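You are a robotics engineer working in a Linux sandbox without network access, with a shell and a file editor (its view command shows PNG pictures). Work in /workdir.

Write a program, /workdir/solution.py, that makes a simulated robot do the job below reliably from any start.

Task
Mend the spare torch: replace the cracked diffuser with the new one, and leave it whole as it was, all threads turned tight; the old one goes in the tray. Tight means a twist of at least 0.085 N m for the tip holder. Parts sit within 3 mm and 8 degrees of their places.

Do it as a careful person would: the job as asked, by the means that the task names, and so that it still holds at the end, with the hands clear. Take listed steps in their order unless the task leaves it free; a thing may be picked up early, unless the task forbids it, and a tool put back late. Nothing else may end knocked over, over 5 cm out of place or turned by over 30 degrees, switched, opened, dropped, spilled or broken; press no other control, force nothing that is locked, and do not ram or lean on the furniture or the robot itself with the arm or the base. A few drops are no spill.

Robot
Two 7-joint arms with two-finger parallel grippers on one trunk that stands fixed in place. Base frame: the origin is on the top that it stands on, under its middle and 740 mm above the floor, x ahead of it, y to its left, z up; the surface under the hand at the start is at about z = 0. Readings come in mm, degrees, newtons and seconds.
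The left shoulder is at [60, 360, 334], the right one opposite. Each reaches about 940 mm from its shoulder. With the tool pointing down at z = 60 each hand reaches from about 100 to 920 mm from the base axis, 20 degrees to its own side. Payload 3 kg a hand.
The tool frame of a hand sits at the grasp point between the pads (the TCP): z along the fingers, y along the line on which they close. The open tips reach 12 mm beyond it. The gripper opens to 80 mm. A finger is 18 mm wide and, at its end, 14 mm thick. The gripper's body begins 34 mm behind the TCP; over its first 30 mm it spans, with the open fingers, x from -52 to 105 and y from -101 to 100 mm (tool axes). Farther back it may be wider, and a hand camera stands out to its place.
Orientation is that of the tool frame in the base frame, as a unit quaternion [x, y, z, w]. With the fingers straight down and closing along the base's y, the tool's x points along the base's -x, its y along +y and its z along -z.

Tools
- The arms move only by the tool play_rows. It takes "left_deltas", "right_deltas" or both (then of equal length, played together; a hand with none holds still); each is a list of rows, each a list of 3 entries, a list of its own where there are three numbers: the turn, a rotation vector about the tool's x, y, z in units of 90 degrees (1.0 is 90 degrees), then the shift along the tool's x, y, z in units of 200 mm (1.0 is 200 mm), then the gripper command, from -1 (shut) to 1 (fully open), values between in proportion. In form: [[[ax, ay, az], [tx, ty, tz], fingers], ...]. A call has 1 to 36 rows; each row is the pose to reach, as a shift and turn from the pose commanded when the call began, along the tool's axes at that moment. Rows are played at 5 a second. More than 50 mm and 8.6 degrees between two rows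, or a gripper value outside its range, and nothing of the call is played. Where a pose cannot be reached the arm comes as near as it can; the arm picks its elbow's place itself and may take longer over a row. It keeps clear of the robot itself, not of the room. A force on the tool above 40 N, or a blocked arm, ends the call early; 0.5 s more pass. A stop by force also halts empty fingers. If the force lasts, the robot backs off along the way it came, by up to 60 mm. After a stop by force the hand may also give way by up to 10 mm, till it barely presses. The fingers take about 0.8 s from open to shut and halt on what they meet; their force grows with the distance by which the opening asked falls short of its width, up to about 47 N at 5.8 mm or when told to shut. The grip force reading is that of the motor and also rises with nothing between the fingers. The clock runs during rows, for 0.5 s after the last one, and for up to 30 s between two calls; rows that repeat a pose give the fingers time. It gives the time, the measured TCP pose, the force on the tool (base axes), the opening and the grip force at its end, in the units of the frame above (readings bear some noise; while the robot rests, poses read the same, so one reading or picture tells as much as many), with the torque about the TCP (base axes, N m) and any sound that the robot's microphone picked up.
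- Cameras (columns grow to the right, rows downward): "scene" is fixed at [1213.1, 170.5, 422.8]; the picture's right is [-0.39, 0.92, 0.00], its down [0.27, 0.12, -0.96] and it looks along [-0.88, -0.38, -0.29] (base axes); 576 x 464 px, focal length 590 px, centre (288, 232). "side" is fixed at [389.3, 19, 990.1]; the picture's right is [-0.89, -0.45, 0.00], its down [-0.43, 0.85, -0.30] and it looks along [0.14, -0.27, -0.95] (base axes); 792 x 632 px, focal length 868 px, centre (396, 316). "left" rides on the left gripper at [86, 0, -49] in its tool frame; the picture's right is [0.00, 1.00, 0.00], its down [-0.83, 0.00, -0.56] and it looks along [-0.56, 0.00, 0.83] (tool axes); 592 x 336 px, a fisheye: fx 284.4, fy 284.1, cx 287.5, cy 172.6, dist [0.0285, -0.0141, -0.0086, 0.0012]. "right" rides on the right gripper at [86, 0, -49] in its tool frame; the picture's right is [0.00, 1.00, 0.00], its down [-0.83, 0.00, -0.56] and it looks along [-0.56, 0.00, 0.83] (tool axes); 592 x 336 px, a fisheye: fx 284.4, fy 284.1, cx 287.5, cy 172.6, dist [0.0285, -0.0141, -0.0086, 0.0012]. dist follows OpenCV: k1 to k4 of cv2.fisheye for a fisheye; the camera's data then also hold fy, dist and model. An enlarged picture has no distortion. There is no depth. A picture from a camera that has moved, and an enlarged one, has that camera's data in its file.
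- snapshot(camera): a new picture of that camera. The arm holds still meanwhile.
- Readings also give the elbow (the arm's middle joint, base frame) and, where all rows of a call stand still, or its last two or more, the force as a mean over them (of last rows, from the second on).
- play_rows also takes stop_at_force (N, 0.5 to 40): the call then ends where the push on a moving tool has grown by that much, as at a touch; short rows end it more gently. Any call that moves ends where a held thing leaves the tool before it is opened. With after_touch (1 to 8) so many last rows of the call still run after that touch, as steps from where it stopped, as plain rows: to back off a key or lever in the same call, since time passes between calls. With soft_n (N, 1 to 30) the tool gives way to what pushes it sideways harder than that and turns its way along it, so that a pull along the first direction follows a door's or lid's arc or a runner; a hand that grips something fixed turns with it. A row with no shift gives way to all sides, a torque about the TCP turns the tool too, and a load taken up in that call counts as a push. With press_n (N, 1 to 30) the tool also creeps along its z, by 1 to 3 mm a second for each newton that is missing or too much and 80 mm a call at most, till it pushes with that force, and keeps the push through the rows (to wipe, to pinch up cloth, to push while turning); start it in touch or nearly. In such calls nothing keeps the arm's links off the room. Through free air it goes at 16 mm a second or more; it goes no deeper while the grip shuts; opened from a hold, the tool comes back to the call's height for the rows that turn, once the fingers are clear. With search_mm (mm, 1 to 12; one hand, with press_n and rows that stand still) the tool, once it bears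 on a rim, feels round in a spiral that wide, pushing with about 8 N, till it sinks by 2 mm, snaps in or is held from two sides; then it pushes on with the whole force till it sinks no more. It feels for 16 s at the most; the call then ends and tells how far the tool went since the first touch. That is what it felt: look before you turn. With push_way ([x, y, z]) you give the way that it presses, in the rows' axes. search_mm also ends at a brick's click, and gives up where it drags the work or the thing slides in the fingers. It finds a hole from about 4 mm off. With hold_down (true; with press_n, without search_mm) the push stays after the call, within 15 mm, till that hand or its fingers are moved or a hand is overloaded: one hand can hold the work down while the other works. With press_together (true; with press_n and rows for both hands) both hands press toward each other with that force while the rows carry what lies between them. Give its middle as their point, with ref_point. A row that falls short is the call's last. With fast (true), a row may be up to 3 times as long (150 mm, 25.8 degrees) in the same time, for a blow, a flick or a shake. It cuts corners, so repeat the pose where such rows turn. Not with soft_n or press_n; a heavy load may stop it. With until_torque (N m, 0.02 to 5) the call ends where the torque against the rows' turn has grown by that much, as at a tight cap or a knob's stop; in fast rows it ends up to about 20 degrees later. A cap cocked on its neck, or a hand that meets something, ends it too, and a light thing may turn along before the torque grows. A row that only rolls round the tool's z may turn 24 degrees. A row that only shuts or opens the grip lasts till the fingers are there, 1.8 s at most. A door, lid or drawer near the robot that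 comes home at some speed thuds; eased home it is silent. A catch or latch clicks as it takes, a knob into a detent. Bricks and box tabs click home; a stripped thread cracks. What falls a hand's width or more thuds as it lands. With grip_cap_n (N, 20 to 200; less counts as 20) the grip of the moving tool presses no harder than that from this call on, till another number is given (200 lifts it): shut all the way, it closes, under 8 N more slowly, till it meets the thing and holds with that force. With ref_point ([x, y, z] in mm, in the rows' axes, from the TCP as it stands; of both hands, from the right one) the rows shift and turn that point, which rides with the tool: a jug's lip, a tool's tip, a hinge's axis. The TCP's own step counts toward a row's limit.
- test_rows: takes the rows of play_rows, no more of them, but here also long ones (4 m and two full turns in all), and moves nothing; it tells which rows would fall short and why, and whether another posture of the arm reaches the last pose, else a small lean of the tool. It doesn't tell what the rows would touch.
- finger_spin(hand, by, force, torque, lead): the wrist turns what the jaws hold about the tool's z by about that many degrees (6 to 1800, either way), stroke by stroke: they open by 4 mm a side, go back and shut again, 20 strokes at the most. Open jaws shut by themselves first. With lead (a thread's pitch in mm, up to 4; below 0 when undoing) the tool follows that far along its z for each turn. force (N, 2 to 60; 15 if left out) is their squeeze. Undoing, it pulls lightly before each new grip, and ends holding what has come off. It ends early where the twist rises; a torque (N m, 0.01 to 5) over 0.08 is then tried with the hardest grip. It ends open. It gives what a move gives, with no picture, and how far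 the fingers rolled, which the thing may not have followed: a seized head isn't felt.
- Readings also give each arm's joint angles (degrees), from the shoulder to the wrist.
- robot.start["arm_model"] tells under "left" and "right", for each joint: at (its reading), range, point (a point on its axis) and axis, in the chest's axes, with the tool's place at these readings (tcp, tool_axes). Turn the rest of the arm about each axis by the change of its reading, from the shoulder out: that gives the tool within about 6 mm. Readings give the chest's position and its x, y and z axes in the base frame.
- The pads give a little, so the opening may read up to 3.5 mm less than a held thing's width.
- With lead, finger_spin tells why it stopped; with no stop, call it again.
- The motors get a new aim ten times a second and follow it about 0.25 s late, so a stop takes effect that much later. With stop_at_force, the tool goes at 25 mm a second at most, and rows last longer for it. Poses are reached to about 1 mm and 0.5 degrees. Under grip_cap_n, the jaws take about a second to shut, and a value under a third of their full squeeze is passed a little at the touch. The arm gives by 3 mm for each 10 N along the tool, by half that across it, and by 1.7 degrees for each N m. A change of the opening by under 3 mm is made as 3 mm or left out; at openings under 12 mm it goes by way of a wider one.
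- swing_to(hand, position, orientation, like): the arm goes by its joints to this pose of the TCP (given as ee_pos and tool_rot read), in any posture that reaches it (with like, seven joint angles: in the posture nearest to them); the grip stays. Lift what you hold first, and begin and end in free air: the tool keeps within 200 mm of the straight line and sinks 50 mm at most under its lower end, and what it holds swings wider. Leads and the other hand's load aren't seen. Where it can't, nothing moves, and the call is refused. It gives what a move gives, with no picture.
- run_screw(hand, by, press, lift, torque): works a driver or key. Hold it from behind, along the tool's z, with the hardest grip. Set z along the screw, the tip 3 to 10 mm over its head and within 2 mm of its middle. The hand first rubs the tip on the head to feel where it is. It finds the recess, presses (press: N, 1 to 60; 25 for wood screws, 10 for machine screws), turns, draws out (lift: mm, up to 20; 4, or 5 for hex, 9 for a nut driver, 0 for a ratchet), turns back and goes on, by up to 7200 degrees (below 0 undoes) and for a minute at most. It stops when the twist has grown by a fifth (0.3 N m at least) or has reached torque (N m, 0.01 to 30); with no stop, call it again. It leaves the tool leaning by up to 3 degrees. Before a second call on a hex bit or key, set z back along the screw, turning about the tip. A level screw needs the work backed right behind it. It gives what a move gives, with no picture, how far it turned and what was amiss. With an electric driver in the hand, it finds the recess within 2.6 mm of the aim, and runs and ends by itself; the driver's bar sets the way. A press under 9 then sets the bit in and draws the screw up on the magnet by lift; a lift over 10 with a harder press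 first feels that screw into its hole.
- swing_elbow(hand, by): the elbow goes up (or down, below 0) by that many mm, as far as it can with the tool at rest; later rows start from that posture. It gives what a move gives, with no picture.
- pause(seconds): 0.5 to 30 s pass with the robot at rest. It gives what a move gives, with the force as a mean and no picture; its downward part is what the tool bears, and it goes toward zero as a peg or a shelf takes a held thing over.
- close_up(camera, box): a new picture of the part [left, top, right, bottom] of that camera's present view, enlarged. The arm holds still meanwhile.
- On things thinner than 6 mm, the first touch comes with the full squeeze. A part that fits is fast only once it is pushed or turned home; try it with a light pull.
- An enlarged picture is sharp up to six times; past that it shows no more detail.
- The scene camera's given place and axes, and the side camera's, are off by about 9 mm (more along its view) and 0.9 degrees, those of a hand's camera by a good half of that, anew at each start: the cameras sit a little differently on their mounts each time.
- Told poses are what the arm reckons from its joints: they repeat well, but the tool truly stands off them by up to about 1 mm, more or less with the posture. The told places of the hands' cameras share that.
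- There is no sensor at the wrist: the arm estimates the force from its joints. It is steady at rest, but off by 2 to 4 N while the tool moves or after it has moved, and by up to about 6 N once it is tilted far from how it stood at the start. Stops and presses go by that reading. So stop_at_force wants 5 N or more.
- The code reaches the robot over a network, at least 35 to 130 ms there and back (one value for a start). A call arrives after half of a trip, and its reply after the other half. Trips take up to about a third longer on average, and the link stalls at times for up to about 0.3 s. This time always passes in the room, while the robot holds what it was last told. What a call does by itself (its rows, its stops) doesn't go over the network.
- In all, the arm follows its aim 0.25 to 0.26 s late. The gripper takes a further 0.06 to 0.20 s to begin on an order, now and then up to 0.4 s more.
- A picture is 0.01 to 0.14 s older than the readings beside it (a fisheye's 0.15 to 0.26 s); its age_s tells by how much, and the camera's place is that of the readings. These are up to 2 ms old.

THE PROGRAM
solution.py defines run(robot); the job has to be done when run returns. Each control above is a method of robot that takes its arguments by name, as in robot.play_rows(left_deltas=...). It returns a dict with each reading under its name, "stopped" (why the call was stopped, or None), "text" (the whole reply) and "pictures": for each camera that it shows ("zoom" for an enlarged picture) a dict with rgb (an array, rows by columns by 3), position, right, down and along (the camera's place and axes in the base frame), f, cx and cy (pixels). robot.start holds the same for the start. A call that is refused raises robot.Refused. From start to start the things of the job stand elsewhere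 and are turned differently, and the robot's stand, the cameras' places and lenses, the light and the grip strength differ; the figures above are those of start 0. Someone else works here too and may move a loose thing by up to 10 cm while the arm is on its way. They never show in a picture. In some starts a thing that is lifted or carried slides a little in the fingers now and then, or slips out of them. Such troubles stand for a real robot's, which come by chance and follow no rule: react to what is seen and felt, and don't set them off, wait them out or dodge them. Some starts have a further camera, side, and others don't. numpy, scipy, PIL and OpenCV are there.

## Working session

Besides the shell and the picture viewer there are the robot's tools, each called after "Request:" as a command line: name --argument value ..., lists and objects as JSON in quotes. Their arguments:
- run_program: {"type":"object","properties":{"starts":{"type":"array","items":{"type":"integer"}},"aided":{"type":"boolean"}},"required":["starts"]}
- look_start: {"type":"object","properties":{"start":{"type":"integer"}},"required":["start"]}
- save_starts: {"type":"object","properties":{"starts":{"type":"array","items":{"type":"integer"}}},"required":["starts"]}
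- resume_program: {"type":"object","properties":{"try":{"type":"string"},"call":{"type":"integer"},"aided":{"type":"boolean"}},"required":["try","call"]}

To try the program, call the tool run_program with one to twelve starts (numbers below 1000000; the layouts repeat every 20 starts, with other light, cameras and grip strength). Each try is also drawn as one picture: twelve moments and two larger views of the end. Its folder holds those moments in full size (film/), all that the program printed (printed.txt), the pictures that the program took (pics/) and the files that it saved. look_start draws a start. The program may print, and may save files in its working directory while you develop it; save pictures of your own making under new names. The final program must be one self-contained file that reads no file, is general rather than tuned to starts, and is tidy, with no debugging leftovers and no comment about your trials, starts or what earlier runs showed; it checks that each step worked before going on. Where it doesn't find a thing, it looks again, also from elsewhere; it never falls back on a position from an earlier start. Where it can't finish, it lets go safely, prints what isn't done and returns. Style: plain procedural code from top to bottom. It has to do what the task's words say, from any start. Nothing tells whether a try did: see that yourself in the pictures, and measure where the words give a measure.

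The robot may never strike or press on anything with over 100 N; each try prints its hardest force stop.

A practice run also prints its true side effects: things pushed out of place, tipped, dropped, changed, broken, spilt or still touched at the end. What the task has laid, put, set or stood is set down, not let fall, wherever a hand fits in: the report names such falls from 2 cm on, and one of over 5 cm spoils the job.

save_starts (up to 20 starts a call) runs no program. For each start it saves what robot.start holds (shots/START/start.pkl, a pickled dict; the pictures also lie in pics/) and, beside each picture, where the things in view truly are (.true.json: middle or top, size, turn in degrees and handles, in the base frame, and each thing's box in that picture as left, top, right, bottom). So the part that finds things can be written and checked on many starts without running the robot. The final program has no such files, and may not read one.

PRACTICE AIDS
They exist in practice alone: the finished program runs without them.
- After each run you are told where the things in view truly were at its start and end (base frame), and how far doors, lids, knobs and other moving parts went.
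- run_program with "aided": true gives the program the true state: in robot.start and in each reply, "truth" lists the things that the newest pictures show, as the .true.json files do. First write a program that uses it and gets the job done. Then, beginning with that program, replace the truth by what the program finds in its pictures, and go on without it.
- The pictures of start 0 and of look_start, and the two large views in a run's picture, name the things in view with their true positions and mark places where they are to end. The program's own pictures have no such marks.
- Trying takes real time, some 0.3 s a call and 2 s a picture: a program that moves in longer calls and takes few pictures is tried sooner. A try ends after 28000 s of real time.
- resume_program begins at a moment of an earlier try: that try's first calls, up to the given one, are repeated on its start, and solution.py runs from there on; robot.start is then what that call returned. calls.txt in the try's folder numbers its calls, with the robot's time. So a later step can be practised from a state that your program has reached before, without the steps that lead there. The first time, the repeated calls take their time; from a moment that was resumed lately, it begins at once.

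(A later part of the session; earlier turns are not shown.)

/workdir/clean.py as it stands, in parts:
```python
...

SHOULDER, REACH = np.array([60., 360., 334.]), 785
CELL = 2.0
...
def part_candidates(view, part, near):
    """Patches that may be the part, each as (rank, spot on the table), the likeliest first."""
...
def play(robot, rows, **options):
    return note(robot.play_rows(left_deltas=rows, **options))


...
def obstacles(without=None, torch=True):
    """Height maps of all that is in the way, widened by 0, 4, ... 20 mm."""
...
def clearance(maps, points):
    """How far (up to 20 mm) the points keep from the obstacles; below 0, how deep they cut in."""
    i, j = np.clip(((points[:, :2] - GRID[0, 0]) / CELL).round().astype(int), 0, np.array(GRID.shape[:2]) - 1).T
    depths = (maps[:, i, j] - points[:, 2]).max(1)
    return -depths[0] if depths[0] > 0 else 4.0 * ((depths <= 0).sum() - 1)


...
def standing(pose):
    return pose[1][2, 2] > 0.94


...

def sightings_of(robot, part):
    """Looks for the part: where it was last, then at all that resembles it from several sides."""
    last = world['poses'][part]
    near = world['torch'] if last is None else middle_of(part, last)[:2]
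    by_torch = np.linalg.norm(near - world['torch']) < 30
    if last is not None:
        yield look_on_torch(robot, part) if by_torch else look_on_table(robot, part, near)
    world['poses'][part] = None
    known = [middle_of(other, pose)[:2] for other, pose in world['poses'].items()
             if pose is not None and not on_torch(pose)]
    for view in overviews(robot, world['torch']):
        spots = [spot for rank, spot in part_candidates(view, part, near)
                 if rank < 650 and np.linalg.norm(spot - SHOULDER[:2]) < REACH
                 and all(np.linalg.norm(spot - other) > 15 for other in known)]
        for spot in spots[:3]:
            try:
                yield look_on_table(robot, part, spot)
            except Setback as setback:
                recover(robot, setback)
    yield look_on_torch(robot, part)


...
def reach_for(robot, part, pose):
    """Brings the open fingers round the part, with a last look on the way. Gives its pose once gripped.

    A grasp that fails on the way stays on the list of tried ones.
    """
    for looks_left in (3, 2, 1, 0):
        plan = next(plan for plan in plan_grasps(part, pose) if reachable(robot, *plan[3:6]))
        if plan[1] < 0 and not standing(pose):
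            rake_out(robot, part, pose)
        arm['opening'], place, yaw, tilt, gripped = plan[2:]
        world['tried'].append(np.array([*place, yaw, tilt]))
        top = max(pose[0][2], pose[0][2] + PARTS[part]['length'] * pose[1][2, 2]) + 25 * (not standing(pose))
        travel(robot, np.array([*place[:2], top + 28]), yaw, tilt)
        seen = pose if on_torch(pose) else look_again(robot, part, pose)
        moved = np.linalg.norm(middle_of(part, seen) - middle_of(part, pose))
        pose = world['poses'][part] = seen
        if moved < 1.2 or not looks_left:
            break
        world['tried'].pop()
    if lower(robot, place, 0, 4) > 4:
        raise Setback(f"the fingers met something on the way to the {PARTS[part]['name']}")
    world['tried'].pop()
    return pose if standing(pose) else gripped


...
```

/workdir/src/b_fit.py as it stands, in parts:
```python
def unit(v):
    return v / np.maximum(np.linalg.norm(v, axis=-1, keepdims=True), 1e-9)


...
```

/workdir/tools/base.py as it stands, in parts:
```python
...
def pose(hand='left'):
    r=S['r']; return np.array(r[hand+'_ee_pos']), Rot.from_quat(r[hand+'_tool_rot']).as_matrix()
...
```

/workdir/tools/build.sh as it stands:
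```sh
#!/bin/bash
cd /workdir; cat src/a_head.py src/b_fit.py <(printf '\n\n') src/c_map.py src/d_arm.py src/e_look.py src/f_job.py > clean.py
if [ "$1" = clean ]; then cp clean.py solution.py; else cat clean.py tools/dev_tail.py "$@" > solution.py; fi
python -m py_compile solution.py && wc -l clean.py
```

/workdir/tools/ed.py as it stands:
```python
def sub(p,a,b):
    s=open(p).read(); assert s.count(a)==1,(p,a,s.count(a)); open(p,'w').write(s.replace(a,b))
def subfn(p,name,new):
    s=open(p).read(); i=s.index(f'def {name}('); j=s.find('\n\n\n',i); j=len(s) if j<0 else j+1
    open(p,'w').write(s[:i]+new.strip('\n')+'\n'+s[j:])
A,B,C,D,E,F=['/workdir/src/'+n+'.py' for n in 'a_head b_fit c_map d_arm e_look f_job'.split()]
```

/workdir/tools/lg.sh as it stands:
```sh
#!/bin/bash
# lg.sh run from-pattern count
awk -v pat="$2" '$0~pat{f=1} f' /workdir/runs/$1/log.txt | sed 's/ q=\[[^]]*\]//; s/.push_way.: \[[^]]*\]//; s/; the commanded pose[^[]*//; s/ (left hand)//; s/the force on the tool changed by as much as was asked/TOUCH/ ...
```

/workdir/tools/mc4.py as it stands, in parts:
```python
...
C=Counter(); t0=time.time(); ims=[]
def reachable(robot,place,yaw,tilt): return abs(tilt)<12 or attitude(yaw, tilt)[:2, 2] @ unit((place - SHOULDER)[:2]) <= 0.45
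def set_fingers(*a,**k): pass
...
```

```bash
cd /workdir; tools/lg.sh 025_start15 "> rake_out" 64 200 | cut -c1-230
```

```text
> rake_out ['nozzle'] t=211.7 call=114
  #115 t=230.2 p=[435.9, -212.0, 164.7] yaw=-0.0 z=[-0.11  0.  ] F=[0.4, -1.4, -0.8] o=80.0 g=0.0   
  #116 t=234.0 p=[492.7, -219.1, 165.2] yaw=-89.9 z=[-0.08  0.24] F=[-2.2, -1.6, -0.9] o=80.0 g=0.1   
  #117 t=236.0 p=[492.1, -219.9, 64.2] yaw=-89.8 z=[ 0.08 -0.24] F=[-0.6, 0.7, -0.4] o=80.0 g=0.1   
  #118 t=239.7 p=[492.6, -219.7, 39.7] yaw=-89.9 z=[-0.32 -0.16] F=[0.1, -2.0, 1.7] o=80.0 g=0.0 saf7 stopped in row 16: TOUCH
  #119 t=243.4 p=[459.4, -192.4, 45.3] yaw=-89.8 z=[-0.08 -0.08] F=[1.3, -5.1, 10.0] o=80.0 g=0.2 {'press_n': 6}  
> recover [] t=243.4 call=119
  #121 t=245.9 p=[459.0, -192.5, 45.2] yaw=-90.0 z=[-0.24 -0.08] F=[1.2, -4.9, 9.8] o=80.0 g=0.0   
  #122 t=247.7 p=[457.7, -190.6, 75.6] yaw=-90.1 z=[0.32 0.16] F=[-0.2, -0.7, -2.0] o=80.0 g=0.2   
> locate ['nozzle'] t=247.7 call=122
  #123 t=249.7 p=[457.5, -190.7, 164.6] yaw=-90.2 z=[0.08 0.08] F=[-0.8, -0.5, -1.2] o=43.0 g=0.0   
  #124 t=250.9 p=[417.4, -195.4, 165.3] yaw=-90.2 z=[0.08 0.08] F=[0.2, -1.5, -1.4] o=43.0 g=0.0   
   fit032 nozzle (18, 18, 0, 0, 0, 0) -> [ 429.96 -177.79    0.  ] ax [0. 0.] spin 0.0 match 0.37 (1.2s)
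  #127 t=257.0 p=[416.9, -195.6, 165.7] yaw=0.1 z=[ 0.   -0.46] F=[-0.8, -0.9, -0.5] o=43.0 g=0.0   
   fit033 nozzle (4.5, 3, 6, 8, 8, 0) -> [ 437.94 -234.19   11.78] ax [-9.79 55.65] spin 37.1 match 0.62 (3.3s)
   fit034 nozzle (4.5, 3, 6, 8, 8, 0) -> [ 425.96 -153.     30.27] ax [  8.51 -55.92] spin 37.3 match 0.41 (3.7s)
   fit035 nozzle (9, 9, 12, 0, 0, 0) -> [ 429.25 -167.74    0.67] ax [0. 0.] spin 0.0 match 0.30 (2.9s)
  #130 t=274.6 p=[416.9, -195.6, 249.6] yaw=-0.0 z=[-0.34  0.23] F=[-0.6, -2.1, -0.8] o=43.0 g=0.1   
  #131 t=278.1 p=[393.9, -30.3, 330.2] yaw=-89.6 z=[ 0.24 -0.24] F=[-1.2, -3.5, -1.4] o=43.0 g=0.0   
   wide036
  #134 t=281.7 p=[429.8, -190.7, 329.6] yaw=-90.0 z=[-0.16  0.  ] F=[0.8, -0.7, -0.4] o=43.0 g=0.0   
  #135 t=284.2 p=[430.5, -189.4, 164.5] yaw=-90.4 z=[0.   0.32] F=[-0.2, -0.7, 0.5] o=43.0 g=0.1   
   fit037 nozzle (18, 18, 0, 0, 0, 0) -> [ 430.23 -190.15    0.  ] ax [0. 0.] spin 0.0 match 0.35 (1.1s)
  #138 t=290.2 p=[430.4, -189.9, 165.0] yaw=0.3 z=[0. 0.] F=[-1.3, -1.0, -0.8] o=43.0 g=0.1   
   fit038 nozzle (4.5, 3, 6, 8, 8, 0) -> [ 437.88 -233.92   11.82] ax [-10.24  55.39] spin 37.5 match 0.62 (3.4s)
   fit039 nozzle (4.5, 3, 6, 8, 8, 0) -> [ 423.39 -157.77   26.82] ax [ 10.6  -55.25] spin 37.9 match 0.43 (3.7s)
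   fit040 nozzle (9, 9, 12, 0, 0, 0) -> [ 430.24 -190.17   -1.32] ax [0. 0.] spin 0.0 match 0.23 (2.8s)
  #141 t=309.8 p=[594.3, -78.8, 165.1] yaw=-90.1 z=[-0.24 -0.08] F=[-2.0, -1.5, 0.3] o=43.0 g=0.2   
   fit041 nozzle (18, 18, 0, 0, 0, 0) -> [586.28 -74.39   0.  ] ax [0. 0.] spin 0.0 match 0.15 (1.3s)
  #144 t=316.0 p=[593.2, -78.0, 165.7] yaw=-0.2 z=[0.11 0.11] F=[-0.3, -2.5, 0.4] o=43.0 g=0.1   
   fit042 nozzle (4.5, 3, 6, 8, 8, 0) -> [ 589.57 -102.87    1.1 ] ax [-21.47   5.22] spin 50.7 match 0.22 (3.5s)
   fit043 nozzle (4.5, 3, 6, 8, 8, 0) -> [558.98 -92.37  75.4 ] ax [26.91 -5.75] spin 51.0 match 0.27 (3.1s)
   fit044 nozzle (9, 9, 12, 0, 0, 0) -> [588.1  -68.91   0.72] ax [0. 0.] spin 0.0 match 0.14 (2.5s)
  #147 t=335.4 p=[693.4, -80.7, 165.6] yaw=-89.8 z=[ 0.   -0.16] F=[-1.4, -1.4, 0.6] o=43.0 g=0.0   
   fit045 nozzle (18, 18, 0, 0, 0, 0) -> [692.31 -72.07   4.  ] ax [0. 0.] spin 0.0 match 0.20 (1.1s)
  #150 t=341.4 p=[693.1, -81.5, 165.8] yaw=-0.2 z=[ 0.34 -0.12] F=[-0.7, -2.1, -0.7] o=43.0 g=0.1   
   fit046 nozzle (4.5, 3, 6, 8, 8, 0) -> [702.88 -61.51  13.35] ax [-27.71 -10.16] spin 27.1 match 0.28 (3.1s)
   fit047 nozzle (4.5, 3, 6, 8, 8, 0) -> [659.94 -75.89  83.99] ax [28.76  9.67] spin 27.1 match 0.30 (3.0s)
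   fit048 nozzle (9, 9, 12, 0, 0, 0) -> [692.17 -71.67   4.7 ] ax [0. 0.] spin 0.0 match 0.12 (2.0s)
  #153 t=356.4 p=[693.4, -81.8, 249.2] yaw=-0.2 z=[-0.23  0.12] F=[0.1, -1.1, 1.6] o=43.0 g=0.1   
  #154 t=360.0 p=[545.5, -160.5, 330.2] yaw=-90.2 z=[0.08 0.24] F=[-0.7, -1.8, -1.9] o=43.0 g=0.1   
   wide049
  #157 t=363.2 p=[422.3, -180.8, 330.6] yaw=-89.9 z=[ 0.   -0.16] F=[0.2, -2.1, 0.1] o=43.0 g=0.1   
  #158 t=365.7 p=[422.2, -180.7, 165.3] yaw=-89.9 z=[-0.08 -0.08] F=[0.0, -4.0, 0.7] o=43.0 g=0.2   
   fit050 nozzle (18, 18, 0, 0, 0, 0) -> [ 432.18 -180.75    0.  ] ax [0. 0.] spin 0.0 match 0.40 (1.1s)
  #161 t=371.7 p=[423.1, -181.2, 164.8] yaw=-0.0 z=[0.   0.23] F=[-0.8, -1.4, -0.6] o=43.0 g=0.1   
   fit051 nozzle (4.5, 3, 6, 8, 8, 0) -> [ 437.93 -234.07   11.99] ax [-9.13 55.95] spin 39.0 match 0.69 (3.0s)
   fit052 nozzle (4.5, 3, 6, 8, 8, 0) -> [ 426.46 -152.32   20.44] ax [  6.92 -56.76] spin 40.6 match 0.44 (3.2s)
   fit053 nozzle (9, 9, 12, 0, 0, 0) -> [ 429.66 -171.79   -8.48] ax [0. 0.] spin 0.0 match 0.27 (2.8s)
< locate nozzle [ 437.93 -234.07   11.99] [-0.16  0.98  0.15]
> pick_up ['nozzle'] t=371.7 call=163
> rake_out ['nozzle'] t=371.7 call=163
  #164 t=389.9 p=[423.2, -181.2, 164.7] yaw=-0.1 z=[0.   0.23] F=[-0.5, -1.2, -0.6] o=80.0 g=0.0   
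  #165 t=394.3 p=[487.8, -209.1, 165.4] yaw=-104.8 z=[-0.16  0.02] F=[-1.8, -1.4, -1.8] o=80.0 g=0.2   
  #166 t=396.1 p=[487.9, -209.7, 66.8] yaw=-105.2 z=[ 0.39 -0.13] F=[-0.1, -1.4, -0.9] o=80.0 g=0.1   
  #167 t=399.8 p=[488.4, -209.7, 41.2] yaw=-105.2 z=[-0.14  0.18] F=[-0.5, -0.5, 1.3] o=80.0 g=0.1 saf7 stopped in row 16: TOUCH
  #168 t=403.6 p=[445.8, -196.2, 47.8] yaw=-104.8 z=[-0.45 -0.35] F=[-0.2, -4.5, 7.3] o=80.0 g=0.1 {'press_n': 6}  
> recover [] t=403.6 call=168
  #170 t=406.2 p=[445.8, -196.2, 47.8] yaw=-104.8 z=[-0.45 -0.35] F=[-0.1, -4.4, 7.4] o=80.0 g=0.0   
  #171 t=407.9 p=[445.4, -194.2, 80.1] yaw=-105.0 z=[-0.02 -0.16] F=[0.3, -2.9, -3.4] o=80.0 g=0.1   
> locate ['nozzle'] t=407.9 call=171
  #172 t=409.9 p=[445.5, -194.1, 165.1] yaw=-105.0 z=[-0.02 -0.16] F=[0.7, -1.8, -1.5] o=43.0 g=0.0   
  #173 t=411.3 p=[407.8, -184.9, 164.9] yaw=-89.8 z=[-0.    0.16] F=[0.9, -0.9, -2.3] o=43.0 g=0.0   
   fit054 nozzle (18, 18, 0, 0, 0, 0) -> [ 423.45 -166.05    0.  ] ax [0. 0.] spin 0.0 match 0.18 (1.1s)
```

```bash
cd /workdir; tools/lg.sh 025_start11 "> rake_out" 75 190 | grep -v "fit0"
```

```text
> rake_out ['nozzle'] t=338.7 call=154
  #155 t=356.9 p=[320.9, -189.3, 165.0] yaw=-0.0 z=[ 0.11 -0.11] F=[1.2, 0.6, 0.4] o=79.9 g=0.0   
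  #156 t=358.4 p=[321.2, -189.4, 185.2] yaw=-0.0 z=[ 0.11 -0.11] F=[-0.4, 0.8, -1.9] o=79.9 g=0.0   
  #157 t=362.5 p=[377.5, -197.2, 185.0] yaw=-90.0 z=[ -0.31 -10.97] F=[0.9, -1.2, -0.7] o=79.9 g=0.1   
  #158 t=368.1 p=[377.5, -197.0, 92.5] yaw=-89.9 z=[ -0.07 -11.05] F=[1.0, -1.3, 5.2] o=79.9 g=0.2 saf8  
  #159 t=372.6 p=[377.5, -195.7, 55.4] yaw=-90.0 z=[  0.08 -10.89] F=[-1.1, -1.1, 2.9] o=79.9 g=0.0 saf7  
  #160 t=376.4 p=[342.8, -172.3, 26.1] yaw=-90.0 z=[  0.16 -10.81] F=[1.3, -2.6, 0.1] o=79.9 g=0.0 {'press_n': 6}  ['heard: thud, thud']
> recover [] t=376.4 call=160
  #162 t=379.1 p=[342.9, -172.5, 26.3] yaw=-90.0 z=[  0.16 -10.81] F=[1.3, -2.6, 0.1] o=79.9 g=0.0   
  #163 t=380.9 p=[342.7, -172.7, 62.3] yaw=-90.0 z=[  0.16 -10.81] F=[1.3, -0.1, -1.7] o=79.9 g=0.1   
> locate ['nozzle'] t=380.9 call=163
  #164 t=383.2 p=[342.5, -173.2, 165.3] yaw=-90.0 z=[  0.16 -10.81] F=[2.3, -0.4, -1.5] o=42.8 g=0.1   
  #165 t=384.4 p=[301.7, -173.0, 164.5] yaw=-89.8 z=[-0.08  0.08] F=[1.5, 0.2, -0.8] o=42.8 g=0.0   
  #168 t=387.9 p=[301.9, -172.6, 175.2] yaw=-89.8 z=[-0.08  0.08] F=[1.0, 0.3, -1.9] o=42.8 g=0.0   
  #169 t=391.6 p=[301.9, -173.2, 174.6] yaw=-0.3 z=[0. 0.] F=[0.3, -0.6, 1.1] o=42.8 g=0.1   
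  #170 t=392.7 p=[301.9, -173.3, 165.3] yaw=0.2 z=[0. 0.] F=[1.2, 1.1, 1.5] o=42.8 g=0.0   
  #173 t=410.2 p=[301.6, -173.1, 250.4] yaw=0.2 z=[0. 0.] F=[-1.2, -0.6, 0.3] o=42.8 g=0.1   
  #174 t=413.9 p=[395.9, 71.0, 329.4] yaw=-90.2 z=[-0.   -0.16] F=[0.4, -0.2, -1.2] o=42.8 g=0.1   
   wide052
  #177 t=417.4 p=[431.0, -83.2, 329.1] yaw=-90.2 z=[0. 0.] F=[0.4, 0.2, -0.8] o=42.8 g=0.1   
  #178 t=420.1 p=[430.5, -83.5, 165.4] yaw=-90.2 z=[ 0.16 -0.  ] F=[0.1, -1.9, 0.2] o=42.8 g=0.0   
  #181 t=426.4 p=[430.5, -83.2, 165.4] yaw=0.6 z=[ 0.   -0.11] F=[1.5, -1.4, -1.0] o=42.8 g=0.1   
  #184 t=441.9 p=[430.7, -83.0, 265.3] yaw=0.5 z=[ 0.   -0.23] F=[-0.6, 0.2, 0.0] o=42.8 g=0.0   
  #185 t=445.6 p=[380.8, -314.4, 264.4] yaw=-90.2 z=[0.08 0.24] F=[0.0, -0.2, -1.0] o=42.8 g=0.0   
  #186 t=447.4 p=[381.2, -314.9, 251.9] yaw=-90.2 z=[-0.08 -0.08] F=[0.5, -0.4, -0.9] o=42.8 g=0.3 saf8 stopped in row 6: TOUCH
> recover [] t=447.4 call=186
  #188 t=450.1 p=[379.9, -315.0, 252.4] yaw=-90.2 z=[-0.24  0.41] F=[0.6, -1.2, -1.4] o=42.8 g=0.1   
  #189 t=451.9 p=[380.7, -314.7, 287.4] yaw=-90.2 z=[-0.24  0.41] F=[-1.1, -1.6, -2.9] o=42.8 g=0.1   
  #190 t=452.9 p=[380.6, -314.6, 287.3] yaw=-90.2 z=[-0.08 -0.08] F=[-1.5, -2.2, -2.5] o=42.8 g=0.0   
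  #191 t=456.0 p=[545.2, -59.0, 330.5] yaw=-90.2 z=[-0.08 -0.08] F=[0.3, -1.5, -0.2] o=42.8 g=0.2   
   wide057
  #194 t=459.6 p=[389.0, -58.3, 329.8] yaw=-89.7 z=[0.32 0.  ] F=[2.4, 1.2, -1.2] o=42.8 g=0.1   
  #195 t=462.3 p=[390.2, -58.7, 164.8] yaw=-90.2 z=[-0.16  0.  ] F=[1.3, -0.6, 1.8] o=42.8 g=0.1   
  #198 t=468.3 p=[389.6, -58.1, 165.5] yaw=-0.1 z=[-0.23  0.  ] F=[1.2, 0.4, -1.2] o=42.8 g=0.0   
  #201 t=484.7 p=[389.0, -57.6, 245.1] yaw=0.1 z=[0.23 0.  ] F=[-0.3, -0.9, -3.0] o=42.8 g=0.1   
  #202 t=488.3 p=[352.1, -288.8, 245.4] yaw=-90.2 z=[ 0.08 -0.08] F=[-0.5, -0.6, 0.4] o=42.8 g=0.0   
  #203 t=491.0 p=[352.4, -289.8, 219.9] yaw=-90.3 z=[-0.   -0.97] F=[0.6, -1.7, 1.6] o=42.8 g=0.1 saf8 stopped in row 10: TOUCH
> recover [] t=491.0 call=203
  #205 t=493.7 p=[351.9, -289.2, 220.8] yaw=-89.8 z=[ 0.   -0.16] F=[0.1, -2.6, 2.8] o=42.8 g=0.1   
  #206 t=495.5 p=[352.8, -288.5, 255.3] yaw=-89.8 z=[-0.24  0.08] F=[1.7, -0.6, -1.2] o=42.8 g=0.1   
  #207 t=496.6 p=[352.8, -288.6, 255.0] yaw=-89.8 z=[-0.16  0.16] F=[1.7, -0.6, -1.0] o=42.8 g=0.1   
  #208 t=500.2 p=[314.6, -39.6, 328.6] yaw=-0.3 z=[ 0.46 -0.35] F=[0.2, -0.9, -0.4] o=42.8 g=0.0   
   wide062
  #211 t=505.4 p=[414.7, -279.9, 327.6] yaw=-89.8 z=[-0.16  0.16] F=[2.1, 0.5, 0.9] o=42.8 g=0.1   
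  #212 t=511.5 p=[414.3, -279.3, 224.6] yaw=-89.8 z=[-0.16  0.16] F=[2.1, 1.1, -0.2] o=42.8 g=0.1 saf8  
  #213 t=515.3 p=[413.7, -279.8, 165.0] yaw=-89.8 z=[ 0.32 -0.16] F=[-1.7, 2.1, 1.3] o=42.8 g=0.0 saf8  
  #216 t=519.7 p=[413.8, -279.8, 255.4] yaw=-89.8 z=[-0.24  0.08] F=[0.8, -0.4, -2.7] o=42.8 g=0.1   
  #217 t=523.4 p=[414.1, -279.9, 255.2] yaw=-0.2 z=[ 0.23 -0.23] F=[0.9, 0.1, -0.3] o=42.8 g=0.0   
  #218 t=525.9 p=[414.4, -280.7, 231.2] yaw=-0.3 z=[ 0.34 -0.46] F=[2.4, -1.0, 0.0] o=42.8 g=0.0 saf8 stopped in row 9: TOUCH
> recover [] t=525.9 call=218
  #220 t=528.5 p=[414.2, -279.8, 231.7] yaw=-0.5 z=[ 0.34 -0.12] F=[2.6, -2.2, 0.6] o=42.8 g=0.1   
  #221 t=530.4 p=[413.8, -280.0, 267.1] yaw=-0.5 z=[ 0.34 -0.  ] F=[1.9, -0.8, -0.9] o=42.8 g=0.0   
  #222 t=534.2 p=[464.9, -41.5, 267.9] yaw=-89.6 z=[-0.41  0.24] F=[2.3, -0.6, -1.5] o=42.8 g=0.0   
  #223 t=536.3 p=[466.0, -41.9, 165.0] yaw=-90.0 z=[ 0.08 -0.08] F=[1.1, -1.9, 1.1] o=42.8 g=0.1   
  #226 t=542.8 p=[465.6, -42.1, 164.6] yaw=0.1 z=[ 0.23 -0.11] F=[0.6, -0.8, 0.7] o=42.8 g=0.0   
  #229 t=560.3 p=[465.9, -41.8, 250.1] yaw=0.1 z=[-0.23  0.23] F=[-0.2, -1.6, -0.4] o=42.8 g=0.0   
  #230 t=566.3 p=[483.9, 15.5, 323.9] yaw=-167.3 z=[0.11 0.01] F=[0.8, -0.1, -0.3] o=42.8 g=0.0   
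  #231 t=567.6 p=[485.6, 20.3, 330.4] yaw=179.9 z=[-0.34 -0.11] F=[0.6, -1.3, -1.9] o=42.8 g=0.1   
```

```bash
cd /workdir; grep -n "rake_out\|< locate\|heard\|out of reach" runs/025_start15/log.txt | head -14 | cut -c1-330; n=$(grep -n -m1 "out of reach" runs/025_start15/log.txt | cut -d: -f1); sed -n "$((n-32)),$((n+10))p" runs/025_start15/log.txt | sed 's/play_rows //; s/ Tz=[^ ]*//; s/F=\[[^]]*\]//; s/left hand out of reach, approached as far as the arm can//' | cut -c1-240
```

```text
29:< locate new [ 339.83 -126.18    0.  ] [0. 0. 1.]
34:< locate nozzle [ 425.13 -139.86   54.4 ] [0. 0. 1.]
40:  #43 play_rows t=73.6 p=[425.6, -140.0, 222.5] yaw=-89.6 z=[-0.4  -0.24] F=[0.9, 0.2, -3.0] Tz=-0.02 o=24.6 g=42.4 q=[46, 19, 8, 110, -3, 51, -34]   ['heard: pop']
52:< locate nozzle [ 431.15 -237.53    0.  ] [0. 0. 1.]
57:< locate nozzle [ 431.21 -237.41    0.  ] [0. 0. 1.]
79:  #75 play_rows t=135.2 p=[424.7, -141.2, 113.1] yaw=-89.8 z=[  0.34 -14.63] F=[1.5, 0.0, 0.6] Tz=-0.08 o=24.4 g=42.2 q=[40, 28, 13, 121, 8, 20, -46] {'press_n': 8, 'search_mm': 4, 'push_way': [0.25107925608812415, 0.0015816425487839847, 0.9679652398557927]} stopped in row 3 (left hand): it sank and bears again, or is held fr
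92:< locate nozzle [ 425.22 -139.74   55.67] [-0.01 -0.02  1.  ]
98:< locate nozzle [ 425.47 -139.35   55.52] [-0.01 -0.02  1.  ]
104:  #93 play_rows t=167.8 p=[425.2, -140.3, 223.6] yaw=-89.7 z=[ 0.24 -0.24] F=[0.3, -1.4, -2.9] Tz=-0.04 o=24.4 g=42.0 q=[45, 19, 10, 110, -4, 51, -33]   ['heard: pop']
122:< locate nozzle [ 442.57 -253.11   11.41] [-0.15  0.98  0.09]
131:< locate nozzle [ 442.36 -252.99   12.1 ] [-0.15  0.99  0.09]
133:> rake_out ['nozzle'] t=211.7 call=114
182:< locate nozzle [ 437.93 -234.07   11.99] [-0.16  0.98  0.15]
184:> rake_out ['nozzle'] t=371.7 call=163
  #187 t=447.9 p=[433.1, -186.1, 165.2] yaw=-0.0 z=[ 0.23 -0.11]  o=43.0 g=0.1 q=[78, 33, -25, 101, 18, 50, 45]   
   fit060 nozzle (4.5, 3, 6, 8, 8, 0) -> [ 422.12 -176.8    12.73] ax [ 3.08 26.98] spin 30.0 match 0.35 (3.1s)
   fit061 nozzle (4.5, 3, 6, 8, 8, 0) -> [ 429.59 -137.1    73.98] ax [ -7.16 -31.16] spin 30.2 match 0.31 (3.2s)
   fit062 nozzle (9, 9, 12, 0, 0, 0) -> [ 424.21 -160.2    -8.08] ax [0. 0.] spin 0.0 match 0.24 (2.6s)
  #190 t=466.0 p=[592.7, -77.0, 165.0] yaw=-90.0 z=[-0.32  0.  ]  o=43.0 g=0.1 q=[48, 36, -11, 93, 8, 52, -55]   
   fit063 nozzle (18, 18, 0, 0, 0, 0) -> [586.1  -66.71   0.  ] ax [0. 0.] spin 0.0 match 0.15 (1.1s)
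  #193 t=472.1 p=[593.2, -76.7, 165.0] yaw=-0.1 z=[0. 0.]  o=43.0 g=0.1 q=[62, 38, -27, 93, 21, 54, 27]   
   fit064 nozzle (4.5, 3, 6, 8, 8, 0) -> [ 613.39 -131.79    6.29] ax [-0.62 56.54] spin 40.2 match 0.31 (3.9s)
   fit065 nozzle (4.5, 3, 6, 8, 8, 0) -> [611.58 -48.82  32.88] ax [  0.82 -55.87] spin 37.8 match 0.32 (3.6s)
   fit066 nozzle (9, 9, 12, 0, 0, 0) -> [585.97 -68.25   0.39] ax [0. 0.] spin 0.0 match 0.15 (2.8s)
  #196 t=492.6 p=[133.1, -124.5, 165.1] yaw=-90.0 z=[-0.24 -0.08]  o=43.0 g=0.0 q=[85, 6, -4, 139, 1, 35, -9]   
   fit067 nozzle (18, 18, 0, 0, 0, 0) -> [ 125.68 -140.16    0.  ] ax [0. 0.] spin 0.0 match 0.17 (1.0s)
  #199 t=498.5 p=[132.2, -123.5, 164.5] yaw=-0.1 z=[0.34 0.11]  o=43.0 g=0.1 q=[94, 6, -12, 139, 2, 35, 80]   
   fit068 nozzle (4.5, 3, 6, 8, 8, 0) -> [  99.01 -146.74   18.89] ax [ 0.32 57.3 ] spin 27.9 match 0.26 (4.1s)
   fit069 nozzle (4.5, 3, 6, 8, 8, 0) -> [ 99.14 -56.22  18.16] ax [  1.54 -57.17] spin 26.9 match 0.24 (4.0s)
   fit070 nozzle (9, 9, 12, 0, 0, 0) -> [ 123.27 -149.52   -5.88] ax [0. 0.] spin 0.0 match 0.11 (3.1s)
  #202 t=517.9 p=[132.5, -122.9, 250.6] yaw=-0.1 z=[-0.11  0.11]  o=43.0 g=0.1 q=[93, -4, -11, 136, -1, 48, 82]   
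  #203 t=521.7 p=[545.5, -160.1, 329.2] yaw=-90.2 z=[-0.08  0.24]  o=43.0 g=0.0 q=[62, 32, -20, 75, 11, 75, -49]   
   wide071
  #206 t=524.8 p=[398.6, -155.6, 329.4] yaw=-89.8 z=[-0.08 -0.41]  o=43.0 g=0.0 q=[74, 12, -19, 104, 5, 64, -36]   
  #207 t=527.4 p=[398.7, -155.3, 165.2] yaw=-89.8 z=[ 0.24 -0.08]  o=43.0 g=0.0 q=[74, 25, -18, 112, 10, 44, -40]   
   fit072 nozzle (18, 18, 0, 0, 0, 0) -> [ 413.07 -152.28   10.  ] ax [0. 0.] spin 0.0 match 0.17 (1.3s)
  #210 t=533.7 p=[397.5, -155.5, 165.3] yaw=-0.3 z=[-0.11  0.23]  o=43.0 g=0.1 q=[88, 28, -34, 112, 21, 47, 43]   
   fit073 nozzle (4.5, 3, 6, 8, 8, 0) -> [ 466.93 -132.37   11.49] ax [-30.03  -6.51] spin 9.0 match 0.31 (3.4s)
   fit074 nozzle (4.5, 3, 6, 8, 8, 0) -> [ 409.7  -146.69   85.3 ] ax [32.52  8.38] spin 8.6 match 0.29 (2.7s)
   fit075 nozzle (9, 9, 12, 0, 0, 0) -> [ 418.22 -144.82   19.37] ax [0. 0.] spin 0.0 match 0.20 (2.5s)
  #213 t=552.6 p=[145.1, -183.0, 164.7] yaw=-89.8 z=[0. 0.]  o=43.0 g=0.1 q=[96, 15, -15, 127, 6, 39, -13]   
   fit076 nozzle (18, 18, 0, 0, 0, 0) -> [ 125.65 -193.72    0.  ] ax [0. 0.] spin 0.0 match 0.24 (1.3s)
  #216 t=558.8 p=[144.7, -182.4, 165.2] yaw=-0.2 z=[ 0.23 -0.23]  o=43.0 g=0.0 q=[108, 16, -26, 127, 11, 39, 73]   
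   fit077 nozzle (4.5, 3, 6, 8, 8, 0) -> [ 117.34 -256.1     1.84] ax [-7.93 44.93] spin 39.0 match 0.30 (3.3s)
   fit078 nozzle (4.5, 3, 6, 8, 8, 0) -> [ 110.79 -189.39   56.34] ax [  3.48 -46.  ] spin 38.7 match 0.32 (3.1s)
   fit079 nozzle (9, 9, 12, 0, 0, 0) -> [ 122.25 -197.53  -12.36] ax [0. 0.] spin 0.0 match 0.19 (2.3s)
  #219 t=574.8 p=[144.5, -181.8, 217.4] yaw=-0.2 z=[-0.11  0.23]  o=43.0 g=0.0 q=[108, 10, -27, 126, 6, 46, 76]   [': row 2 (row 2: the arm would meet the other arm; short by 5.0 mm and 0.0 degrees)']
  #220 t=576.0 p=[145.0, -182.8, 165.0] yaw=-0.2 z=[0.34 0.11]  o=43.0 g=0.2 q=[110, 16, -29, 127, 12, 39, 73]   
> recover [] t=576.0 call=220
  #222 t=578.5 p=[145.0, -182.7, 164.9] yaw=-0.2 z=[0.34 0.11]  o=43.0 g=0.1 q=[110, 16, -29, 127, 12, 39, 73]   
  #223 t=580.3 p=[144.7, -182.4, 200.7] yaw=-0.2 z=[0.34 0.11]  o=43.0 g=0.0 q=[110, 12, -29, 126, 8, 44, 76]   
> locate ['nozzle'] t=580.3 call=223
  #224 t=581.0 p=[145.5, -182.5, 215.2] yaw=-0.2 z=[ 0.34 -0.  ]  o=43.0 g=0.0 q=[110, 10, -30, 126, 6, 46, 76]   [': row 1 (row 1: the arm would meet the other arm; short by 11.0 mm and 0.0 degrees)']
  #225 t=582.0 p=[144.6, -182.6, 200.0] yaw=-0.2 z=[0.34 0.11]  o=43.0 g=0.0 q=[110, 12, -29, 126, 8, 44, 76]   
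> recover [] t=582.0 call=225
  #227 t=584.5 p=[144.6, -182.5, 200.1] yaw=-0.2 z=[ 0.34 -0.  ]  o=43.0 g=0.1 q=[110, 12, -29, 126, 8, 44, 76]   
  #228 t=585.6 p=[144.5, -182.5, 214.6] yaw=-0.2 z=[ 0.34 -0.  ]  o=43.0 g=0.1 q=[110, 10, -29, 126, 6, 46, 76]   [': row 3 (row 3: the arm would meet the other arm; short by 4.0 mm and 0.0 degrees)']
```

```bash
cd /workdir; python - <<'E'
exec(open('tools/ed.py').read())
sub(E,"""        spots = [spot for rank, spot in part_candidates(view, part, near)
                 if rank < 650 and np.linalg.norm(spot - SHOULDER[:2]) < REACH
                 and all(""","""        spots = [spot for rank, spot in part_candidates(view, part, near) if rank < 650 and open_to_view(spot)
                 and all(""")
sub(E,"def sightings_of(",'''def open_to_view(spot):
    """Whether the hand can hover over the spot: in reach, clear of the right arm, and not above a tall thing."""
    left, right = np.linalg.norm(spot - [SHOULDER, SHOULDER * [1, -1]], axis=1)
    return left < REACH and right > 260 and clearance(obstacles(torch=False), np.array([[*spot, 50]])) >= 0


def sightings_of(''')
sub(A,"np.array([60., 360., 334.]), 785","np.array([60., 360.]), 785")
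sub(D,"unit((place - SHOULDER)[:2])","unit(place[:2] - SHOULDER)")
sub(F,"if plan[1] < 0 and not standing(pose):","if plan[1] < 0 and abs(pose[1][2, 2]) < 0.3:")
E
sed -i 's/(place - SHOULDER)\[:2\]/place[:2] - SHOULDER/' tools/mc4.py
cat > tools/x_p.py <<'E'
_BEFORE,_PART,_TRUE,_CYCLES=(),'nozzle','gas nozzle',4
E
tools/build.sh tools/x_cycle.py tools/x_p.py
```

```text
1183 clean.py
```

Request:
run_program --starts '[30,9,5,15,2,17]' --aided true

```text
start 30: the program ran to its end; ended at 1112 s after 437 calls; force stops 0; side effects: gas nozzle on the floor; gas nozzle was dropped, not set down; picture: runs/026_start30/film.png
truly, at the start (base frame, mm): diffuser middle [423.0, 55.0, 12.0], turned 114.0 degrees; tip holder middle [475.0, -40.0, 116.0], turned -180.0 degrees; gas nozzle middle [475.0, -40.0, 96.0], turned -180.0 degrees; scrap tray top [705.0, 10.0, 4.0], turned -180.0 degrees; leaflet middle [584.0, -229.0, 133.0], turned -179.0 degrees; tray middle [705.0, 10.0, 12.0], turned -180.0 degrees; wax tin middle [850.0, -130.0, 10.0], turned 180.0 degrees; ladybird middle [849.0, 56.0, 10.0], turned -100.0 degrees; mouse middle [852.0, -39.0, 11.0], turned -95.0 degrees
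truly, at the end (base frame, mm): diffuser middle [423.0, 55.0, 12.0], turned 114.0 degrees; tip holder middle [475.0, -40.0, 116.0], turned -180.0 degrees; gas nozzle middle [59.0, 303.0, -727.0], turned 174.0 degrees; cracked diffuser middle [475.0, -40.0, 84.0], turned -180.0 degrees; scrap tray top [705.0, 10.0, 4.0], turned -180.0 degrees; leaflet middle [585.0, -232.0, 133.0], turned -178.0 degrees; tray middle [705.0, 10.0, 12.0], turned -180.0 degrees
Setback: the gas nozzle slipped out of the fingers.
cycle 0: off at [446. -97.  12.] axis [ 0.71 -0.7   0.01]
Setback: the gas nozzle lay too tight to be gripped.
Setback: the gas nozzle lay too tight to be gripped.
Setback: the gas nozzle cannot be held upright over the torch with this grip.
Setback: the gas nozzle slipped out of the fingers.
Setback: the gas nozzle cannot be held upright over the torch with this grip.
Setback: the gas nozzle cannot be held upright over the torch with this grip.
Setback: the gas nozzle cannot be held upright over the torch with this grip.
Setback: the gas nozzle cannot be held upright over the torch with this grip.
Setback: the gas nozzle slipped out of the fingers.
cycle 0: on, 494 s, truth [475.0, -40.0, 96.0]
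Setback: the gas nozzle slipped out of the fingers.
cycle 1: off at [309. -70.  12.] axis [-0.69  0.73 -0.  ]
Setback: the gas nozzle slipped out of the fingers.
cycle 1: on, 233 s, truth [475.0, -41.0, 96.0]
Setback: the gas nozzle slipped out of the fingers.
FAILED the gas nozzle was not found

start 9: the program ran to its end; ended at 955 s after 422 calls; force stops 0; side effects: gas nozzle was dropped, not set down; picture: runs/026_start9/film.png
truly, at the start (base frame, mm): diffuser middle [474.0, 109.0, 12.0], turned -81.0 degrees; tip holder middle [475.0, -40.0, 116.0], turned -180.0 degrees; gas nozzle middle [475.0, -40.0, 96.0], turned -180.0 degrees; scrap tray top [705.0, 10.0, 4.0], turned -180.0 degrees; leaflet middle [418.0, -243.0, 133.0], turned -167.0 degrees; tray middle [705.0, 10.0, 12.0], turned -180.0 degrees
truly, at the end (base frame, mm): diffuser middle [474.0, 109.0, 12.0], turned -81.0 degrees; tip holder middle [475.0, -40.0, 116.0], turned -180.0 degrees; gas nozzle middle [473.0, -40.0, 97.0], turned -61.0 degrees; cracked diffuser middle [475.0, -40.0, 84.0], turned -180.0 degrees; scrap tray top [705.0, 10.0, 4.0], turned -180.0 degrees; leaflet middle [419.0, -246.0, 133.0], turned -167.0 degrees; tray middle [705.0, 10.0, 12.0], turned -180.0 degrees
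Setback: the gas nozzle slipped out of the fingers.
cycle 0: off at [416. -39.  16.] axis [0.99 0.12 0.12]
Setback: the gas nozzle cannot be held upright over the torch with this grip.
Setback: the gas nozzle cannot be held upright over the torch with this grip.
cycle 0: on, 271 s, truth [474.0, -40.0, 97.0]
Setback: the gas nozzle slipped out of the fingers.
cycle 1: off at [414. -46.  16.] axis [-0.99  0.08 -0.15]
cycle 1: on, 178 s, truth [475.0, -40.0, 96.0]
Setback: the gas nozzle slipped out of the fingers.
cycle 2: off at [ 400. -108.   12.] axis [ 0.54 -0.84  0.01]
Setback: the gas nozzle cannot be held upright over the torch with this grip.
Setback: the gas nozzle cannot be held upright over the torch with this grip.
cycle 2: on, 282 s, truth [475.0, -39.0, 97.0]
Setback: the gas nozzle slipped out of the fingers.
cycle 3: off at [422. -87.  12.] axis [ 0.43 -0.9   0.01]
cycle 3: on, 161 s, truth [473.0, -40.0, 97.0]

start 5: the program ran to its end; ended at 684 s after 324 calls; force stops 0; side effects: none; picture: runs/026_start5/film.png
truly, at the start (base frame, mm): diffuser middle [394.0, 12.0, 12.0], turned -121.0 degrees; tip holder middle [425.0, -90.0, 116.0], turned -180.0 degrees; gas nozzle middle [425.0, -90.0, 96.0], turned -180.0 degrees; scrap tray top [655.0, -40.0, 4.0], turned -180.0 degrees; leaflet middle [358.0, -260.0, 133.0], turned 177.0 degrees; tray middle [655.0, -40.0, 12.0], turned -180.0 degrees; ladybird middle [799.0, 7.0, 10.0], turned -100.0 degrees
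truly, at the end (base frame, mm): diffuser middle [394.0, 12.0, 12.0], turned -121.0 degrees; tip holder middle [425.0, -90.0, 116.0], turned -180.0 degrees; gas nozzle middle [426.0, -91.0, 96.0], turned -91.0 degrees; cracked diffuser middle [425.0, -90.0, 84.0], turned -180.0 degrees; scrap tray top [655.0, -40.0, 4.0], turned -180.0 degrees; leaflet middle [358.0, -263.0, 133.0], turned 178.0 degrees; tray middle [655.0, -40.0, 12.0], turned -180.0 degrees
Setback: the gas nozzle slipped out of the fingers.
cycle 0: off at [286. -86.  42.] axis [0. 0. 1.]
cycle 0: on, 120 s, truth [425.0, -91.0, 97.0]
Setback: the gas nozzle slipped out of the fingers.
cycle 1: off at [144. -72.  12.] axis [-0.36 -0.93  0.01]
cycle 1: on, 203 s, truth [425.0, -91.0, 97.0]
Setback: the gas nozzle slipped out of the fingers.
cycle 2: off at [286. -85.  42.] axis [0. 0. 1.]
cycle 2: on, 120 s, truth [425.0, -90.0, 96.0]
Setback: the gas nozzle slipped out of the fingers.
cycle 3: off at [331. -80.  12.] axis [0.99 0.12 0.01]
cycle 3: on, 178 s, truth [426.0, -91.0, 96.0]

start 15: the program ran to its end; ended at 642 s after 325 calls; force stops 0; side effects: none; picture: runs/026_start15/film.png
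truly, at the start (base frame, mm): diffuser middle [340.0, -126.0, 12.0], turned 117.0 degrees; tip holder middle [425.0, -140.0, 116.0], turned -180.0 degrees; gas nozzle middle [425.0, -140.0, 96.0], turned -180.0 degrees; scrap tray top [655.0, -90.0, 4.0], turned -180.0 degrees; leaflet middle [521.0, -346.0, 133.0], turned -178.0 degrees
truly, at the end (base frame, mm): diffuser middle [340.0, -126.0, 12.0], turned 117.0 degrees; tip holder middle [425.0, -140.0, 116.0], turned -180.0 degrees; gas nozzle middle [425.0, -141.0, 97.0], turned 67.0 degrees; cracked diffuser middle [425.0, -140.0, 84.0], turned 180.0 degrees; scrap tray top [655.0, -90.0, 4.0], turned -180.0 degrees; leaflet middle [521.0, -346.0, 133.0], turned -178.0 degrees; tray middle [655.0, -90.0, 12.0], turned -180.0 degrees
Setback: the gas nozzle slipped out of the fingers.
cycle 0: off at [446. -26.  42.] axis [0. 0. 1.]
cycle 0: on, 88 s, truth [426.0, -140.0, 97.0]
Setback: the gas nozzle slipped out of the fingers.
cycle 1: off at [ 429. -110.   50.] axis [0. 0. 1.]
cycle 1: on, 254 s, truth [425.0, -140.0, 97.0]
Setback: the gas nozzle slipped out of the fingers.
cycle 2: off at [447. -26.  42.] axis [0. 0. 1.]
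cycle 2: on, 118 s, truth [425.0, -141.0, 96.0]
Setback: the gas nozzle slipped out of the fingers.
cycle 3: off at [446. -25.  42.] axis [0. 0. 1.]
cycle 3: on, 118 s, truth [425.0, -141.0, 97.0]

start 2: the program ran to its end; ended at 1035 s after 438 calls; force stops 0; side effects: gas nozzle was dropped, not set down; picture: runs/026_start2/film.png
truly, at the start (base frame, mm): diffuser middle [374.0, -25.0, 12.0], turned -115.0 degrees; tip holder middle [425.0, -90.0, 116.0], turned -180.0 degrees; gas nozzle middle [425.0, -90.0, 96.0], turned -180.0 degrees; scrap tray top [655.0, -40.0, 4.0], turned -180.0 degrees; leaflet middle [421.0, -370.0, 133.0], turned -175.0 degrees; ladybird middle [799.0, 7.0, 10.0], turned -100.0 degrees; tray middle [655.0, -40.0, 12.0], turned -180.0 degrees; wax tin middle [800.0, -180.0, 10.0], turned -180.0 degrees; napkin ring middle [890.0, 12.0, 10.0], turned -180.0 degrees; mouse middle [802.0, -89.0, 11.0], turned -95.0 degrees
truly, at the end (base frame, mm): diffuser middle [374.0, -25.0, 12.0], turned -115.0 degrees; tip holder middle [425.0, -90.0, 116.0], turned -180.0 degrees; gas nozzle middle [425.0, -90.0, 97.0], turned 166.0 degrees; cracked diffuser middle [425.0, -90.0, 84.0], turned -180.0 degrees; scrap tray top [655.0, -40.0, 4.0], turned -180.0 degrees; leaflet middle [421.0, -370.0, 133.0], turned -175.0 degrees; tray middle [655.0, -40.0, 12.0], turned -180.0 degrees
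Setback: the gas nozzle slipped out of the fingers.
cycle 0: off at [ 396. -223.   12.] axis [ 0.01 -1.    0.01]
Setback: the arm cannot reach there.
Setback: the gas nozzle cannot be held upright over the torch with this grip.
cycle 0: on, 326 s, truth [425.0, -91.0, 96.0]
Setback: the gas nozzle slipped out of the fingers.
cycle 1: off at [ 378. -199.   42.] axis [0. 0. 1.]
cycle 1: on, 92 s, truth [425.0, -90.0, 96.0]
Setback: the gas nozzle slipped out of the fingers.
cycle 2: off at [ 377. -217.   42.] axis [0. 0. 1.]
cycle 2: on, 92 s, truth [425.0, -91.0, 96.0]
Setback: the gas nozzle slipped out of the fingers.
cycle 3: off at [ 113. -102.   10.] axis [ 0.06  1.   -0.04]
Setback: the arm cannot reach there.
Setback: the fingers met something on the way to the gas nozzle.
Setback: the arm cannot reach there.
cycle 3: on, 461 s, truth [425.0, -90.0, 97.0]

start 17: the program ran to its end; ended at 965 s after 408 calls; force stops 0; side effects: gas nozzle was dropped, not set down; picture: runs/026_start17/film.png
truly, at the start (base frame, mm): diffuser middle [270.0, -4.0, 12.0], turned -123.0 degrees; tip holder middle [425.0, -90.0, 116.0], turned -180.0 degrees; gas nozzle middle [425.0, -90.0, 96.0], turned -180.0 degrees; scrap tray top [655.0, -40.0, 4.0], turned -180.0 degrees; leaflet middle [411.0, -342.0, 133.0], turned 175.0 degrees; tray middle [655.0, -40.0, 12.0], turned -180.0 degrees
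truly, at the end (base frame, mm): diffuser middle [270.0, -4.0, 12.0], turned -123.0 degrees; tip holder middle [425.0, -90.0, 116.0], turned -180.0 degrees; gas nozzle middle [425.0, -90.0, 96.0], turned 35.0 degrees; cracked diffuser middle [425.0, -90.0, 84.0], turned 180.0 degrees; scrap tray top [655.0, -40.0, 4.0], turned -180.0 degrees; leaflet middle [411.0, -342.0, 133.0], turned 175.0 degrees; tray middle [655.0, -40.0, 12.0], turned -180.0 degrees
Setback: the gas nozzle slipped out of the fingers.
cycle 0: off at [ 283. -139.   12.] axis [-1.    0.09  0.  ]
cycle 0: on, 162 s, truth [425.0, -90.0, 96.0]
Setback: the gas nozzle slipped out of the fingers.
cycle 1: off at [ 281. -157.   13.] axis [-0.94 -0.35  0.01]
Setback: the gas nozzle slipped out of the fingers.
cycle 1: on, 212 s, truth [425.0, -91.0, 96.0]
Setback: the gas nozzle slipped out of the fingers.
cycle 2: off at [346. -66.  12.] axis [-0.17  0.98 -0.01]
Setback: the gas nozzle did not go onto the torch.
cycle 2: on, 342 s, truth [425.0, -90.0, 97.0]
Setback: the gas nozzle slipped out of the fingers.
cycle 3: off at [ 352. -124.   13.] axis [-1.   -0.05 -0.01]
cycle 3: on, 182 s, truth [425.0, -90.0, 96.0]
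```

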